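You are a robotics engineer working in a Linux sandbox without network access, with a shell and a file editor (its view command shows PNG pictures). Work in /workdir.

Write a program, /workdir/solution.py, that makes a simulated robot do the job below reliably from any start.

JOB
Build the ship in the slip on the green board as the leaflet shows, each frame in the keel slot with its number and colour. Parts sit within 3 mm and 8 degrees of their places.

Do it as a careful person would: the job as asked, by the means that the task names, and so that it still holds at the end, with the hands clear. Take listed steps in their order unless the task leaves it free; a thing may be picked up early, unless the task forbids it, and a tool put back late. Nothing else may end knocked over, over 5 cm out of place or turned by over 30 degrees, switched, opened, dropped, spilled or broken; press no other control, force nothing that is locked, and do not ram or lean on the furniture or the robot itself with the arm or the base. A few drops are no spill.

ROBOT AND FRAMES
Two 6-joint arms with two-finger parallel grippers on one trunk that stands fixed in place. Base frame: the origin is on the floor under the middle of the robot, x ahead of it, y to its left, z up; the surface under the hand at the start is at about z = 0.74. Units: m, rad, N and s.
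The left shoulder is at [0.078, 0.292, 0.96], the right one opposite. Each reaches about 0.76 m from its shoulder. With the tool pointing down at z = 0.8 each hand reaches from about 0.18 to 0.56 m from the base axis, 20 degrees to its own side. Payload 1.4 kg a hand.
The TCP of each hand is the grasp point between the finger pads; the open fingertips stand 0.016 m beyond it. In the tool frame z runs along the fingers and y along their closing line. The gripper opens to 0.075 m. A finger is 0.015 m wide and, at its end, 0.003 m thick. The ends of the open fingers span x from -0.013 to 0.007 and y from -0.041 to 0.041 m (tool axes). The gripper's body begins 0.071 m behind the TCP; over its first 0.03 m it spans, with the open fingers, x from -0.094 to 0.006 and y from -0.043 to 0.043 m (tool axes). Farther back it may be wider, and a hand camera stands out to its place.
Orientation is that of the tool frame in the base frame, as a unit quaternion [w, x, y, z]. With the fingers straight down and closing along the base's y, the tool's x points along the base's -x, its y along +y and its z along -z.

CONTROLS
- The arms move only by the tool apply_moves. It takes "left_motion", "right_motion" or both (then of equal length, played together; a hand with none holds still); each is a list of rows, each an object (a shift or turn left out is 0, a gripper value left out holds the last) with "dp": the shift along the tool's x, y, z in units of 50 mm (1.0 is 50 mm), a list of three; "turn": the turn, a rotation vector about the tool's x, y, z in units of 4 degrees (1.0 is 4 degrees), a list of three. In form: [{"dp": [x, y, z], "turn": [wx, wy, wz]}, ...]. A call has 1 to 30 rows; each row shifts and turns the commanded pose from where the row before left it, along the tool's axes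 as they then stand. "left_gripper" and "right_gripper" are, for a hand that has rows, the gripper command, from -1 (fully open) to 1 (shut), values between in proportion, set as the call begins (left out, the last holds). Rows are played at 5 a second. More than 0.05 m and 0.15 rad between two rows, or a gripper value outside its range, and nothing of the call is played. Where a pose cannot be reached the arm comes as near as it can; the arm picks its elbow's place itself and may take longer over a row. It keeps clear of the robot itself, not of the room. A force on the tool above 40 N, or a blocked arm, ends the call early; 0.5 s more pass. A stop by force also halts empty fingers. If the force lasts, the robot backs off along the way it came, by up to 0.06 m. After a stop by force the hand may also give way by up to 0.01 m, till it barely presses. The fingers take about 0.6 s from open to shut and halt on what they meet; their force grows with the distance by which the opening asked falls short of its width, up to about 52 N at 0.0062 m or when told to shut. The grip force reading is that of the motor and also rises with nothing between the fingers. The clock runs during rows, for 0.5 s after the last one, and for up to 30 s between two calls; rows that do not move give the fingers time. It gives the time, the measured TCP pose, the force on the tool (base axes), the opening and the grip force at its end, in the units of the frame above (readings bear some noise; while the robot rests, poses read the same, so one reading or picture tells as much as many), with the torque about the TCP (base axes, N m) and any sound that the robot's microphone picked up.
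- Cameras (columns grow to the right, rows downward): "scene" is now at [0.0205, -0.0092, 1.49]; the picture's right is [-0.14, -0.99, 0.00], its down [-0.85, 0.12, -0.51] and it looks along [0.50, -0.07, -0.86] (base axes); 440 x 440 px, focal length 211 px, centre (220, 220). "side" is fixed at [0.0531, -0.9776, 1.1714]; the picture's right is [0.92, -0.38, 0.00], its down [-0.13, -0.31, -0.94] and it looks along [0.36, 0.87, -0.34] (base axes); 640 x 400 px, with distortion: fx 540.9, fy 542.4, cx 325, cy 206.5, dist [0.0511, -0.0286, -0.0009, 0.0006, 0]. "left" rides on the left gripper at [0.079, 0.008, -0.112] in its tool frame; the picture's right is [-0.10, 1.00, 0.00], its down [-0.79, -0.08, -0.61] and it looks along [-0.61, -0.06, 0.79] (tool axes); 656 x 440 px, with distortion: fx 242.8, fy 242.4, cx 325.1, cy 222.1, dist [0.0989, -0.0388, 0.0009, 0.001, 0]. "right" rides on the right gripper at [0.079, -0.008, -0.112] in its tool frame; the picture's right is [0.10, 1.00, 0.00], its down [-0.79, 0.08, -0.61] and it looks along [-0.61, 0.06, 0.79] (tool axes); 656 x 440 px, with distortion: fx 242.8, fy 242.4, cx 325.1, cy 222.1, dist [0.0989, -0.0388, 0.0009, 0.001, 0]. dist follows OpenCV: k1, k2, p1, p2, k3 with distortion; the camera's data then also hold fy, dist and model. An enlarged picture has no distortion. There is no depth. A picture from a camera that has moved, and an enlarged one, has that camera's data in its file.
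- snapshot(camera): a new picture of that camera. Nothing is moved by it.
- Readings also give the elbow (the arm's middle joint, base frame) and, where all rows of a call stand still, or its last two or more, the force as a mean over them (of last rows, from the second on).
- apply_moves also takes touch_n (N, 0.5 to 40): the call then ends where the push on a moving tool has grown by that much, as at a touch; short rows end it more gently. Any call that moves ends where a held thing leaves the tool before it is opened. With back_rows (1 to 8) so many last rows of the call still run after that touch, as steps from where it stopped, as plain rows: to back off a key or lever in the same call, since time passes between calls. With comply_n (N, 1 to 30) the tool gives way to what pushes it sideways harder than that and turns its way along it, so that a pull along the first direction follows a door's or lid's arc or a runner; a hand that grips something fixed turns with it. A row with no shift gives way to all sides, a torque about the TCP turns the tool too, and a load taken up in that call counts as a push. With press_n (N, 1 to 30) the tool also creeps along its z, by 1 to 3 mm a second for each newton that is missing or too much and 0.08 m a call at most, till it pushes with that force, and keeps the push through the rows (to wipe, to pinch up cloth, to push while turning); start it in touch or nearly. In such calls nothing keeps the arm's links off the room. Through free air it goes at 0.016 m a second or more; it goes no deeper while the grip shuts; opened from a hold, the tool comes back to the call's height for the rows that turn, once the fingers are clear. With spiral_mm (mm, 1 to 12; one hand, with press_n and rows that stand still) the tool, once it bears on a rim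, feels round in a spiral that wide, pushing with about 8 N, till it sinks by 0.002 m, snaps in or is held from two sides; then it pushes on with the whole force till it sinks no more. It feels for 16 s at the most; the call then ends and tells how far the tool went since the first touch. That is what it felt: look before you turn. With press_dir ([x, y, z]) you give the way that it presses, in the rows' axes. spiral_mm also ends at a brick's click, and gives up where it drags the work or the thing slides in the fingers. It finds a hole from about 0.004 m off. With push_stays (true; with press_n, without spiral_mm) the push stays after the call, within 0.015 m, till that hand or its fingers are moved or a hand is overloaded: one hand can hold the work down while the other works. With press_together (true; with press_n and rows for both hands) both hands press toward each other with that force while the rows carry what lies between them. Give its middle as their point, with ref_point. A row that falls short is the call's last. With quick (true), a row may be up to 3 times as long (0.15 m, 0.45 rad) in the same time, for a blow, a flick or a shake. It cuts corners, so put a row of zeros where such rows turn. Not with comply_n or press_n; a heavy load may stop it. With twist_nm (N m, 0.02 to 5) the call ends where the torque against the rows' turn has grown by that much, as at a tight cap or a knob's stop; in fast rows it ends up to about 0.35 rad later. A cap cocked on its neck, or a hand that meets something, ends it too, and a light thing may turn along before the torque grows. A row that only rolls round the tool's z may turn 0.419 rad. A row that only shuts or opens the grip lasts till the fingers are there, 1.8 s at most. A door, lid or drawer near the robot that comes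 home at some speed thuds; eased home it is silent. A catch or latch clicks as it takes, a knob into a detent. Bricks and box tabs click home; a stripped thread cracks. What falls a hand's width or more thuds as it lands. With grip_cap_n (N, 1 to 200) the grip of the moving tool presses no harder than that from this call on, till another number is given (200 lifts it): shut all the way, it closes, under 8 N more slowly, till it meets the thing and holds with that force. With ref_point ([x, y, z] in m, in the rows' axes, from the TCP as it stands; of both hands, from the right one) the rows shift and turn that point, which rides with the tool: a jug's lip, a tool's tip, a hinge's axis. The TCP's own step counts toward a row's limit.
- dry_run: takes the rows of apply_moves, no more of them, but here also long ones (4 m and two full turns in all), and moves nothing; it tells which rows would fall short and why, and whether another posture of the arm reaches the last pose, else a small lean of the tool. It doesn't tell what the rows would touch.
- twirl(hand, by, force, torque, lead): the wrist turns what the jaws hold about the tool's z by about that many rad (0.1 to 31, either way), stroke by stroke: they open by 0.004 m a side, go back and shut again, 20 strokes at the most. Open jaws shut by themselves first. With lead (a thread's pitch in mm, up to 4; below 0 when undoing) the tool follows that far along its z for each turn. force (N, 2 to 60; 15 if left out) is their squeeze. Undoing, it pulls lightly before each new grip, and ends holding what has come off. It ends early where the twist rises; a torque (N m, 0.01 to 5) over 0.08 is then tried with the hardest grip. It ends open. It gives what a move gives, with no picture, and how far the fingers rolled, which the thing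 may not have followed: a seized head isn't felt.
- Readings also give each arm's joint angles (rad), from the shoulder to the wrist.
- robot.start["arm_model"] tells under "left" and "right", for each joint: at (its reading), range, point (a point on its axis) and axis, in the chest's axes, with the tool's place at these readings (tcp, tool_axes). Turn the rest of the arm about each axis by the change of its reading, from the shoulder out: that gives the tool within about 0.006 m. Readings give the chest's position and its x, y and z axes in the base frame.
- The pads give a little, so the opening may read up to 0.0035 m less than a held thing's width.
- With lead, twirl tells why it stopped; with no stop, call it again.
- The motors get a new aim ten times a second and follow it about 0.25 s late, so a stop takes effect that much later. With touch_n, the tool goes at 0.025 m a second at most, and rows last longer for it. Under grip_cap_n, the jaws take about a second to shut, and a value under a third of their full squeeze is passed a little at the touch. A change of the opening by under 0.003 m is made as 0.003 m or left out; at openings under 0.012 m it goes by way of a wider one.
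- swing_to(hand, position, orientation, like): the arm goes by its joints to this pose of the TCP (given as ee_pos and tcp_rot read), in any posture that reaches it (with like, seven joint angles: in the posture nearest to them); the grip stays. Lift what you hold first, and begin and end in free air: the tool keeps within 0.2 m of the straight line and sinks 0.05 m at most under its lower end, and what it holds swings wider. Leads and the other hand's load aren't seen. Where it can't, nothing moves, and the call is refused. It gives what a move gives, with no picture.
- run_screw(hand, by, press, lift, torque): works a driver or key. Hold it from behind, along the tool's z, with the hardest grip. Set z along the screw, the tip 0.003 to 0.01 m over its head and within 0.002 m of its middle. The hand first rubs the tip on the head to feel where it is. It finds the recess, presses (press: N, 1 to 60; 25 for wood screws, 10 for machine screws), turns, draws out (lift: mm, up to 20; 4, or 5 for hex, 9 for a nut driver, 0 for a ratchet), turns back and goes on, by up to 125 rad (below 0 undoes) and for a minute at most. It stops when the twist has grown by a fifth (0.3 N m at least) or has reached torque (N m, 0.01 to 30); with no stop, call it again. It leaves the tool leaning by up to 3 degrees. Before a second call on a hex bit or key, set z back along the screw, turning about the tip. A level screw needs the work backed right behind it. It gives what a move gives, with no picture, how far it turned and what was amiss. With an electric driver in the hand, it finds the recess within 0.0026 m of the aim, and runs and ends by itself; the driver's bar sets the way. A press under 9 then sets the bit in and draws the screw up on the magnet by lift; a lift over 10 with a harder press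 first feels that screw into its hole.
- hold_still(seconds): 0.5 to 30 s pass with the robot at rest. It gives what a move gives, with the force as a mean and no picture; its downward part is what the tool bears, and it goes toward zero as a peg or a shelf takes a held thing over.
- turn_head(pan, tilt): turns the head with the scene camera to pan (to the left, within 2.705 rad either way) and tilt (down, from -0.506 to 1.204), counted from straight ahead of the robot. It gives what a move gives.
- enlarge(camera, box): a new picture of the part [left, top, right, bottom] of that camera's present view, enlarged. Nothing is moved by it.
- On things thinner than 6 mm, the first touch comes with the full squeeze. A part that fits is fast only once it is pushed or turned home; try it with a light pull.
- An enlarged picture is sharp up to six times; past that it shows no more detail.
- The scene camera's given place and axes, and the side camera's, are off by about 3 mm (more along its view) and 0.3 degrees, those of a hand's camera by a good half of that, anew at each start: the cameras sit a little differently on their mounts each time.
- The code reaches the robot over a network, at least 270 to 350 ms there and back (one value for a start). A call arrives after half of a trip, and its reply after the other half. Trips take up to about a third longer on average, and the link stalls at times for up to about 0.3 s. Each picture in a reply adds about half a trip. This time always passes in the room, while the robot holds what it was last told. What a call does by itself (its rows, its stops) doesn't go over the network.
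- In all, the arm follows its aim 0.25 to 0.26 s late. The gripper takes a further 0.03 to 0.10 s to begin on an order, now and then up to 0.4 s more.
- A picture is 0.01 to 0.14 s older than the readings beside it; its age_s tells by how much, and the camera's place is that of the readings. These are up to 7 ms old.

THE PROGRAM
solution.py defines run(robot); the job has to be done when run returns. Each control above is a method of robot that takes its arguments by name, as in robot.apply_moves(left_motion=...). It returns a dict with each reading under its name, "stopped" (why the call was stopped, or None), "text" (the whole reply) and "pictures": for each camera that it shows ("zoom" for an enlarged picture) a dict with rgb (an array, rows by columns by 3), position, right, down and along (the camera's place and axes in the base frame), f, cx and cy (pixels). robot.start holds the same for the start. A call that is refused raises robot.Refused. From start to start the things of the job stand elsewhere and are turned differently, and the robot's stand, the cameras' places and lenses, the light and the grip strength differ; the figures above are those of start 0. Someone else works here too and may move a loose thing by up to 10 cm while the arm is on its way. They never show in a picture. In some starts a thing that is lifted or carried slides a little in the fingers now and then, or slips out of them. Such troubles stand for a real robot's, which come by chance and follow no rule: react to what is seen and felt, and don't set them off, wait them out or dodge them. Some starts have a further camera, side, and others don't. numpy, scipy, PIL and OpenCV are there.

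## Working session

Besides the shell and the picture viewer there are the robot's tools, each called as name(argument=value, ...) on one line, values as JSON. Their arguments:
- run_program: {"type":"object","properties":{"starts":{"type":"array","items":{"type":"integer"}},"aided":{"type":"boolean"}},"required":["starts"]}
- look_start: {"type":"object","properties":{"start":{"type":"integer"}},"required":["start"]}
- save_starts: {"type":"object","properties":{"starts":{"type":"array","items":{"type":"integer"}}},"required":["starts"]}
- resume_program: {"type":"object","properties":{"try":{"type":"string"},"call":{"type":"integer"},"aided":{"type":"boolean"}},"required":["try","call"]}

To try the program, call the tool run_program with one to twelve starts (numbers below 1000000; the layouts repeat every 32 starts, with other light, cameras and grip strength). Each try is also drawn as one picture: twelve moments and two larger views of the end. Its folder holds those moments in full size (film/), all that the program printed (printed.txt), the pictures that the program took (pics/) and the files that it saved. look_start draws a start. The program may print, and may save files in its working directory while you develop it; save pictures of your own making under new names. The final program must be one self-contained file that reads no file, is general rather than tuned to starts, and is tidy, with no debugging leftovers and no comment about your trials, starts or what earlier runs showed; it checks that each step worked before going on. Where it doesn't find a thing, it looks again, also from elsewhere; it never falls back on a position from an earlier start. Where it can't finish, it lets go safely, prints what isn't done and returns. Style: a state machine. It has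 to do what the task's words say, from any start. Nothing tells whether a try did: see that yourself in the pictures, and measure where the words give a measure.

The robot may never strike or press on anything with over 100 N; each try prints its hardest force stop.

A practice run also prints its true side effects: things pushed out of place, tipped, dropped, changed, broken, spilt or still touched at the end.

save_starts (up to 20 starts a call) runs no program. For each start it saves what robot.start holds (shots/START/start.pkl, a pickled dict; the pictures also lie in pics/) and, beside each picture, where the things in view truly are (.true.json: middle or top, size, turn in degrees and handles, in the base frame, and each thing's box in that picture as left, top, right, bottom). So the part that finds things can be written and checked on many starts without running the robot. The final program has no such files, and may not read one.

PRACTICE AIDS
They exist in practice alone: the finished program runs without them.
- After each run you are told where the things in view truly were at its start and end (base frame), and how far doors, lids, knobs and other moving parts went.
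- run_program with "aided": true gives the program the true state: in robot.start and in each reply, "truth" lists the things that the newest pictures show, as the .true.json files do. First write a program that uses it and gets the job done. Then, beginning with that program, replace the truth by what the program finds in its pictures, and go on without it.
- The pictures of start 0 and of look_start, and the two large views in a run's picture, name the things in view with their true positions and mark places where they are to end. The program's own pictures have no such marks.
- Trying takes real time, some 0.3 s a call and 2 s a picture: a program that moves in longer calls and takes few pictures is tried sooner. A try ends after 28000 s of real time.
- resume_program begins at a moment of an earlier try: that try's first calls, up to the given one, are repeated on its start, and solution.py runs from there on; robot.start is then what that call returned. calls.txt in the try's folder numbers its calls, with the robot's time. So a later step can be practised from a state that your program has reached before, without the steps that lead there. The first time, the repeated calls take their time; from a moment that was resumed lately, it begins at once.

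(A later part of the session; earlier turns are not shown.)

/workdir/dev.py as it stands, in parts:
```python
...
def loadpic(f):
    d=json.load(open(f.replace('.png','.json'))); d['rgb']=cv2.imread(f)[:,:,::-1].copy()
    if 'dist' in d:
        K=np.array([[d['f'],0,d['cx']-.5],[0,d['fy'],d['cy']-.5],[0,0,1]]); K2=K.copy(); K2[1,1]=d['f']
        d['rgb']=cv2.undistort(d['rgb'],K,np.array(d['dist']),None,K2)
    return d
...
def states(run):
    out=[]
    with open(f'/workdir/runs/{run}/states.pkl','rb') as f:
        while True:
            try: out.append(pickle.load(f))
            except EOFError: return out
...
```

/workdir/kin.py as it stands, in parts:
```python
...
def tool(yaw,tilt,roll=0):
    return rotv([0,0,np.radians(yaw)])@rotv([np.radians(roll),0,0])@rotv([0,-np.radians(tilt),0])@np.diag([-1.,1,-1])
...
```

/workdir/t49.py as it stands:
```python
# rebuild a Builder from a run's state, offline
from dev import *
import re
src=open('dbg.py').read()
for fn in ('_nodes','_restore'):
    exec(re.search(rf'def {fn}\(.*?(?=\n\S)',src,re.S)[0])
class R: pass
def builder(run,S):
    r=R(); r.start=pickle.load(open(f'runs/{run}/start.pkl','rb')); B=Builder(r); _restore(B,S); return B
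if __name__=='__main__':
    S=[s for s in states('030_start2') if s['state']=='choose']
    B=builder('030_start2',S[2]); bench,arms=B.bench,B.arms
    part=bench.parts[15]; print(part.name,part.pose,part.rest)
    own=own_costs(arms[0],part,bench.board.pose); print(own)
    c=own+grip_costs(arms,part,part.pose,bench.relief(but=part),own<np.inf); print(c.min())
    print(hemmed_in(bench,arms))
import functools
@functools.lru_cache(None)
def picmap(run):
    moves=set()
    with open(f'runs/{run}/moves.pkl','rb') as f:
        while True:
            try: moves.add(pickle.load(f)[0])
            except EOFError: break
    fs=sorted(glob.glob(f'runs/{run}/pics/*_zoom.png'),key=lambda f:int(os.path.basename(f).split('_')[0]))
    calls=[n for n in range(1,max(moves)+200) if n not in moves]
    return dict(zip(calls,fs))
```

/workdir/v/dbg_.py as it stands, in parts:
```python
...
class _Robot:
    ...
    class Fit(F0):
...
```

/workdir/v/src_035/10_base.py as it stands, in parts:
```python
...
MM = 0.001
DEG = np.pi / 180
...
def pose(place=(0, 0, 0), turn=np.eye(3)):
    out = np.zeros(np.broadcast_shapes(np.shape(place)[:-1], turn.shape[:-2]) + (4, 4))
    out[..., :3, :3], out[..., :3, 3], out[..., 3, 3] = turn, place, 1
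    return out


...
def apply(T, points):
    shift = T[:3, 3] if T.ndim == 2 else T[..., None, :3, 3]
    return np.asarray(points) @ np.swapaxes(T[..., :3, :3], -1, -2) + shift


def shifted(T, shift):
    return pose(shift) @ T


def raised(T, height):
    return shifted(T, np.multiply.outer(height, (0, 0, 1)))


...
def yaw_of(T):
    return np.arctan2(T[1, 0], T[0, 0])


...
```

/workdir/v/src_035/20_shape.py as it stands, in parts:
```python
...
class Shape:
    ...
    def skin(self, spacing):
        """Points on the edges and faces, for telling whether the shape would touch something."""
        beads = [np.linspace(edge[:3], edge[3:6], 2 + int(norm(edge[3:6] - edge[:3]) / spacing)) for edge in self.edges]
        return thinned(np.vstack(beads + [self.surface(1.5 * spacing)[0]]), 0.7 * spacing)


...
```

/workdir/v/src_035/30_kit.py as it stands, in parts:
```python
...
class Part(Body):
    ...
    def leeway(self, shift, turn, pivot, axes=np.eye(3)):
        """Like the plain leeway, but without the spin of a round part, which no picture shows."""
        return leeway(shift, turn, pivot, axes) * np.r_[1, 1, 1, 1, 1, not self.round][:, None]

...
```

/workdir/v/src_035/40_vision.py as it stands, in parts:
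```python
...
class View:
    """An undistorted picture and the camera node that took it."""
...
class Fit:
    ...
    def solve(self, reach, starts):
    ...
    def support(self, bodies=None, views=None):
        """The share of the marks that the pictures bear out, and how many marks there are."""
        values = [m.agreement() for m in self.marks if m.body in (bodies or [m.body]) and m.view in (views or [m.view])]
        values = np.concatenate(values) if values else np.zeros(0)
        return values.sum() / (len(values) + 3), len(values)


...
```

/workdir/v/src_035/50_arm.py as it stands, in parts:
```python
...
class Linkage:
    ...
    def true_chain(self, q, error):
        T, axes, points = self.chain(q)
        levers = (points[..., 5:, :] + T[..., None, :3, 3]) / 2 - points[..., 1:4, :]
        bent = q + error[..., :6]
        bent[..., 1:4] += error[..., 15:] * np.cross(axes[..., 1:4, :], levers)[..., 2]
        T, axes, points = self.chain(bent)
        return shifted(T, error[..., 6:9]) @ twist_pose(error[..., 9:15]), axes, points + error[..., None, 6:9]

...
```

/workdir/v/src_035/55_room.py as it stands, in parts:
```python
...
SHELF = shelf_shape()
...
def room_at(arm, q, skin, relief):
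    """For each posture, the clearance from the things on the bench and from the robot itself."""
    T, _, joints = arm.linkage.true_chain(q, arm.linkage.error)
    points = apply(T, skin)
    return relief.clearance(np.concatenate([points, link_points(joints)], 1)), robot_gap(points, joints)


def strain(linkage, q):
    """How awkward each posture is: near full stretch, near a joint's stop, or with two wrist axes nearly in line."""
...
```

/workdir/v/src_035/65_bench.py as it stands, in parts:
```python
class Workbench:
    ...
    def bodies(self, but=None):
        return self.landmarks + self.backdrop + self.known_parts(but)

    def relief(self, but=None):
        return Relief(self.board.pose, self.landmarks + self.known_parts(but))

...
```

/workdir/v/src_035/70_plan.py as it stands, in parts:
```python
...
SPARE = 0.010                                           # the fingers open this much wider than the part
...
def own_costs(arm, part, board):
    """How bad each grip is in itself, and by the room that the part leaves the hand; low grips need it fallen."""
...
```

```bash
cd /workdir && cat > t61.py <<'EOF'
from t49 import *
run='035_start48'; S=[s for s in states(run) if s['state']=='choose']
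for s in (S[5],S[-3]):
    B=builder(run,s); bench,arms=B.bench,B.arms
    part=bench.parts[12]; print(s['calls'],part.name,part.middle/MM,yaw_of(part.pose)/DEG,'board',bench.board.pose[:3,3]/MM)
    own=own_costs(arms[0],part,bench.board.pose); relief=bench.relief(but=part)
    for arm in arms:
        for t in range(len(part.grips)):
            for g in np.flatnonzero(own<np.inf):
                T=part.pose@part.grips[t,g]; skin=arm.skin(part.widths[g]+SPARE)
                out=[]
                seeds=None
                for TT in (T,raised(T,0.04)):
                    q,ok=arm.linkage.solve(TT[None],seeds); seeds=q
                    room,gap=room_at(arm,q,skin,relief)
                    Tt,_,joints=arm.linkage.true_chain(q,arm.linkage.error); P=apply(Tt,skin)[0]
                    beam=norm(np.maximum(np.maximum(SHELF.low-P,P-SHELF.high),0),axis=-1).min()/MM
                    out.append((ok[0],float(strain(arm.linkage,q)[0].round(1)),room[0],gap[0].round(0),beam.round(0)))
                if out[0][0] and out[0][3]>-3 and out[0][1]<np.inf and out[0][4]>0: print(arm.hand,t,'w',part.widths[g]/MM,'lean',round(np.degrees(np.arcsin(-part.grips[0,g][2,0]))),'cam dir',np.degrees(np.arctan2(T[1,0],T[0,0])).round(0),out)
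EOF
python3 t61.py 2>&1 | sed 's/np\.[a-zA-Z0-9_]*//g' | cut -c1-200
```

```text
35 deckhouse [ 180.62 -175.76  759.6 ] -122.23505612813368 board [365.71  17.86 745.  ]
right 0 w 34.0 lean -42 cam dir 148.0 [(, 0.0, (-1), (21.0), (21.0)), (, 0.0, (-1), (2.0), (2.0))]
right 0 w 34.0 lean -35 cam dir 148.0 [(, 0.0, (-1), (15.0), (15.0)), (, 0.0, (-1), (1.0), (1.0))]
right 0 w 34.0 lean -28 cam dir 148.0 [(, 0.0, (-1), (10.0), (10.0)), (, 0.0, (0), (1.0), (1.0))]
right 0 w 34.0 lean -21 cam dir 148.0 [(, 0.0, (-1), (5.0), (5.0)), (, 0.0, (0), (0.0), (0.0))]
432 deckhouse [ 180.62 -175.76  759.6 ] -122.23505612813368 board [365.71  17.86 745.  ]
right 0 w 34.0 lean -42 cam dir 148.0 [(, 0.0, (3), (21.0), (21.0)), (, 0.0, (18), (2.0), (2.0))]
right 0 w 34.0 lean -35 cam dir 148.0 [(, 0.0, (12), (15.0), (15.0)), (, 0.0, (18), (1.0), (1.0))]
right 0 w 34.0 lean -28 cam dir 148.0 [(, 0.0, (12), (10.0), (10.0)), (, 0.0, (18), (1.0), (1.0))]
right 0 w 34.0 lean -21 cam dir 148.0 [(, 0.0, (12), (5.0), (5.0)), (, 0.0, (18), (0.0), (0.0))]
```

```bash
cd /workdir && cat > t62.py <<'EOF'
# alias scores on given wide views: all marks, and edges only
from t49 import *
for run,want in (('035_start34',('approach',)),('031_start23',('approach','carry','comb'))):
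  SS=states(run); pm=picmap(run); n=0
  for a,b in zip(SS,SS[1:]):
    if a['state'] in want:
        pics=[loadpic(pm[n]) for n in range(a['calls']+1,b['calls']+1) if n in pm]; pics=[p for p in pics if p['f']<240 and p['rgb'].shape[1]>600]
        if not pics or not b['arm']: continue
        B=builder(run,b); arm,W=B.arm,B.bench; view=View(pics[0],arm.camera); start=arm.tool.local; res=[]
        steady=W.landmarks+[p for p in W.parts if p.seated]
        for step in itertools.product((0,-1,1),repeat=2):
            arm.tool.local=shifted(start,0.02*np.r_[step,0])
            fit=Fit([view],W.bodies()+arm.fingers,steady,{arm.tool:leeway(0.001,0.2*DEG)},[0.002],1); res.append(fit.support()[0])
        res=np.array(res)
        if res[0]<res[1:].max()+0.1: print(run,a['calls'],a['state'],a['part'],res.round(2))
        n+=1
  print(run,n)
EOF
timeout 500 python3 t62.py; cat t14.py; cat t33.py
```

```text
035_start34 32 approach far cask [0.85 0.7  0.78 0.24 0.23 0.22 0.33 0.3  0.36]
035_start34 56 approach near cask [0.81 0.81 0.82 0.31 0.31 0.33 0.47 0.43 0.47]
035_start34 70 approach near cask [0.79 0.8  0.81 0.34 0.37 0.37 0.44 0.43 0.45]
035_start34 84 approach near cask [0.79 0.8  0.81 0.35 0.37 0.37 0.46 0.43 0.5 ]
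035_start34 98 approach keel [0.83 0.77 0.77 0.28 0.25 0.26 0.26 0.24 0.27]
035_start34 20
031_start23 20 comb aft deck [0.55 0.51 0.86 0.34 0.37 0.47 0.43 0.42 0.52]
031_start23 23 comb aft deck [0.5  0.43 0.82 0.29 0.29 0.46 0.32 0.33 0.49]
031_start23 26 comb capstan [0.68 0.63 0.88 0.26 0.26 0.37 0.25 0.23 0.38]
031_start23 29 comb capstan [0.69 0.66 0.85 0.25 0.24 0.33 0.23 0.23 0.34]
031_start23 32 comb capstan [0.48 0.46 0.84 0.32 0.29 0.46 0.32 0.34 0.51]
031_start23 38 comb capstan [0.59 0.56 0.8  0.44 0.43 0.49 0.42 0.4  0.48]
031_start23 41 comb capstan [0.81 0.71 0.72 0.32 0.31 0.28 0.32 0.29 0.29]
031_start23 47 comb capstan [0.82 0.77 0.75 0.21 0.18 0.2  0.24 0.21 0.22]
031_start23 66 approach keel [0.86 0.76 0.79 0.28 0.27 0.27 0.28 0.27 0.26]
031_start23 76 carry keel [0.81 0.71 0.75 0.38 0.38 0.36 0.37 0.36 0.34]
031_start23 363 approach aft deck [0.66 0.6  0.84 0.4  0.39 0.57 0.43 0.35 0.64]
031_start23 408 approach fore deck [0.57 0.52 0.7  0.45 0.43 0.5  0.37 0.35 0.45]
031_start23 419 approach fore deck [0.51 0.43 0.62 0.28 0.25 0.34 0.37 0.32 0.46]
031_start23 430 approach fore deck [0.68 0.7  0.83 0.5  0.51 0.53 0.52 0.52 0.57]
031_start23 441 approach fore deck [0.45 0.42 0.75 0.31 0.3  0.4  0.34 0.37 0.45]
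031_start23 444 approach fore deck [0.47 0.46 0.73 0.33 0.35 0.42 0.38 0.4  0.49]
031_start23 601 comb capstan [0.49 0.48 0.61 0.25 0.26 0.31 0.29 0.29 0.38]
031_start23 605 comb capstan [0.48 0.44 0.6  0.24 0.25 0.31 0.26 0.26 0.31]
031_start23 608 comb capstan [0.81 0.78 0.91 0.66 0.64 0.75 0.63 0.61 0.71]
031_start23 614 comb capstan [0.66 0.64 0.81 0.47 0.5  0.49 0.43 0.43 0.46]
031_start23 637 approach capstan [0.46 0.37 0.62 0.46 0.4  0.64 0.36 0.31 0.52]
031_start23 68
from dev import *
def truth(k):
    import re
    return {t['name']:t for t in json.load(open(f'shots/{k}/pics/000_scene.true.json'))['things']}
NUM='one two three four five six seven eight nine'.split()
NAMES={'keel':'plywood keel','aft deck':'aft deck','fore deck':'fore deck','deckhouse':'white deckhouse','grating':'cargo grating','capstan':'brass capstan','far cask':'water cask','near cask':'water cask',**{f'frame {i+1}':f'number {n} frame' for i,n in enumerate(NUM)}}
def load(k):
    L=pickle.load(open(glob.glob(f'runs/01[01]_start{k}/log.pkl')[0],'rb'))
    cam=Node(camera_pose(L['whole'])); whole=View(L['whole'],cam); W=Workbench(None); W.board.local,_=guess_board(whole)
    view=View(joined(L['tiles'][::-1]),cam)
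    f=Fit([view],W.bodies(),[W.board,W.slip],{W.board:leeway((.006,.006,0),(0,0,.5*DEG)),cam:leeway((.003,.003,.005),.3*DEG)},[.015,.006,.003],60)
    return view,W,f
if __name__=='__main__':
  for k in map(int,sys.argv[1:]):
    t0=time.time(); view,W,f=load(k); tr=truth(k); out=[]
    off=W.board.pose[:3,3]-(np.array(tr['plywood keel']['centre'])+(.14,.01,0)) if 'plywood keel' in tr else np.zeros(3); off[2]=0
    M={}; f0=W.find
    def ff(p,*a,**k): f0(p,*a,**k); M[p]=p.merit
    W.find=ff; W.survey(view)
    for p in W.parts:
        m=M[p]; t=tr.get(NAMES.get(p.name)); err=norm(apply(p.pose,p.shape.middle)-t['centre']-off)*1000 if t and 'cask' not in p.name else 0
        if m<1.2 or err>3 or tilt_of(p.pose)>.1: out.append(f"{p.name}:{m:.2f}"+(f'({err:.0f}mm)' if err>3 and m else '')+(f' tilt{tilt_of(p.pose)/DEG:.0f}' if tilt_of(p.pose)>.1 else '')+';')
    print(k,f'{f.support([W.board])[0]:.2f} {f.support([W.slip])[0]:.2f} {time.time()-t0:.0f}s',' '.join(out))
    cv2.imwrite(f'v/s{k}.png',overlay(view,Fit([view],W.bodies(),W.known_parts(),{},[.002])))
from dev import *
class R: pass
def world(k):
    W=Workbench(None); B,P=pickle.load(open(f'v/surv{k}.pkl','rb')); W.board.local=B
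    for p in W.parts:
        T,p.merit=P[p.name]
        if p.kind is CASK and T[0,2]>.5: T=T@turned_about(p.shape.middle,(np.pi,0,0))
        p.put(T,W.board)
    r=R(); r.start=pickle.load(open(f'shots/{k}/start.pkl','rb')); return W,[Arm(r,h) for h in HANDS]
def desc(pl):
    lean=np.degrees(np.arcsin(-pl.grip[2,0])); return f"{pl.arm.hand[0].upper()}{pl.cost:.0f}/{lean:.0f}"
if __name__=='__main__':
  for k in map(int,sys.argv[1:]):
    W,arms=world(k); out=[]; t0=time.time(); fetched=[]
    while True:
        p=hemmed_in(W,arms,fetched)
        if not p or p in fetched: break
        try:
            pl=make_plan(W,arms,p,True); p.put(pl.place.host.pose@pl.place.local,pl.place.host); out.append(f'[early {p.name} {desc(pl)} to {p.pose[:3,3]} {p.pose[:3,2]}]')
        except Trouble: out.append(f'[early {p.name} FAIL]')
        fetched.append(p)
    out.append(f'{time.time()-t0:.0f}s')
    for p in W.parts:
        s=p.name.replace('frame ','f')+':'
        try:
            if not p.found: raise Trouble
            for n in range(3):
                pl=make_plan(W,arms,p); s+=desc(pl)
                p.put(pl.place.host.pose@pl.place.local,pl.place.host)
                if pl.place.host is p.host: break
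                s+='>' if pl.place.gates is BOARD_WAY[0] else '>>'
        except Trouble as e: s+='FAIL'; p.put(p.host.pose@p.seat,p.host)
        p.merit=2; p.seated=True; out.append(s)
    print(k,f'{time.time()-t0:.0f}s',' '.join(out),flush=True)
```

```bash
cd /workdir; wc -l src/*.py; cat build.sh; cat mk.sh; cat ed.py
```

```text
   113 src/10_base.py
   149 src/20_shape.py
   311 src/30_kit.py
   339 src/40_vision.py
   245 src/50_arm.py
   115 src/55_room.py
   121 src/60_find.py
   157 src/65_bench.py
   164 src/70_plan.py
   473 src/80_build.py
  2187 total
#!/bin/bash
# usage: build.sh [extra file]
cd /workdir; cat $(ls src/*.py | sort) $1 > solution.py; python3 -m py_compile solution.py && wc -l solution.py
#!/bin/bash
# [R="'030_start1',57,'approach'"] [D=0.2] [T=4500] mk.sh LIMIT: dev build with instrumentation
cd /workdir
ST=$(python3 - <<'P'
import re
s=open('src/80_build.py').read(); a=s.index('# --- states'); b=s.index('# ---',a+10)
print(re.findall(r'def (\w+)\(self\)',s[a:b]))
P
)
sed "s/__LIMIT__/${1:-19}/; s/__RESUME__/(${R})/; s/__DROPS__/${D:-0}/; s/__REAL__/${T:-4500}/; s/__STATES__/$ST/" dbg.py > v/dbg_.py
./build.sh v/dbg_.py
def sub(f,a,b,n=1):
    s=open('/workdir/src/'+f).read(); assert s.count(a)>=1,(f,a)
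    if n==1: assert s.count(a)==1,(f,a,s.count(a))
    open('/workdir/src/'+f,'w').write(s.replace(a,b))
def between(f,a,b,new):
    s=open('/workdir/src/'+f).read(); i=s.index(a); j=s.index(b,i) if b else len(s)
    open('/workdir/src/'+f,'w').write(s[:i]+new+s[j:])
```

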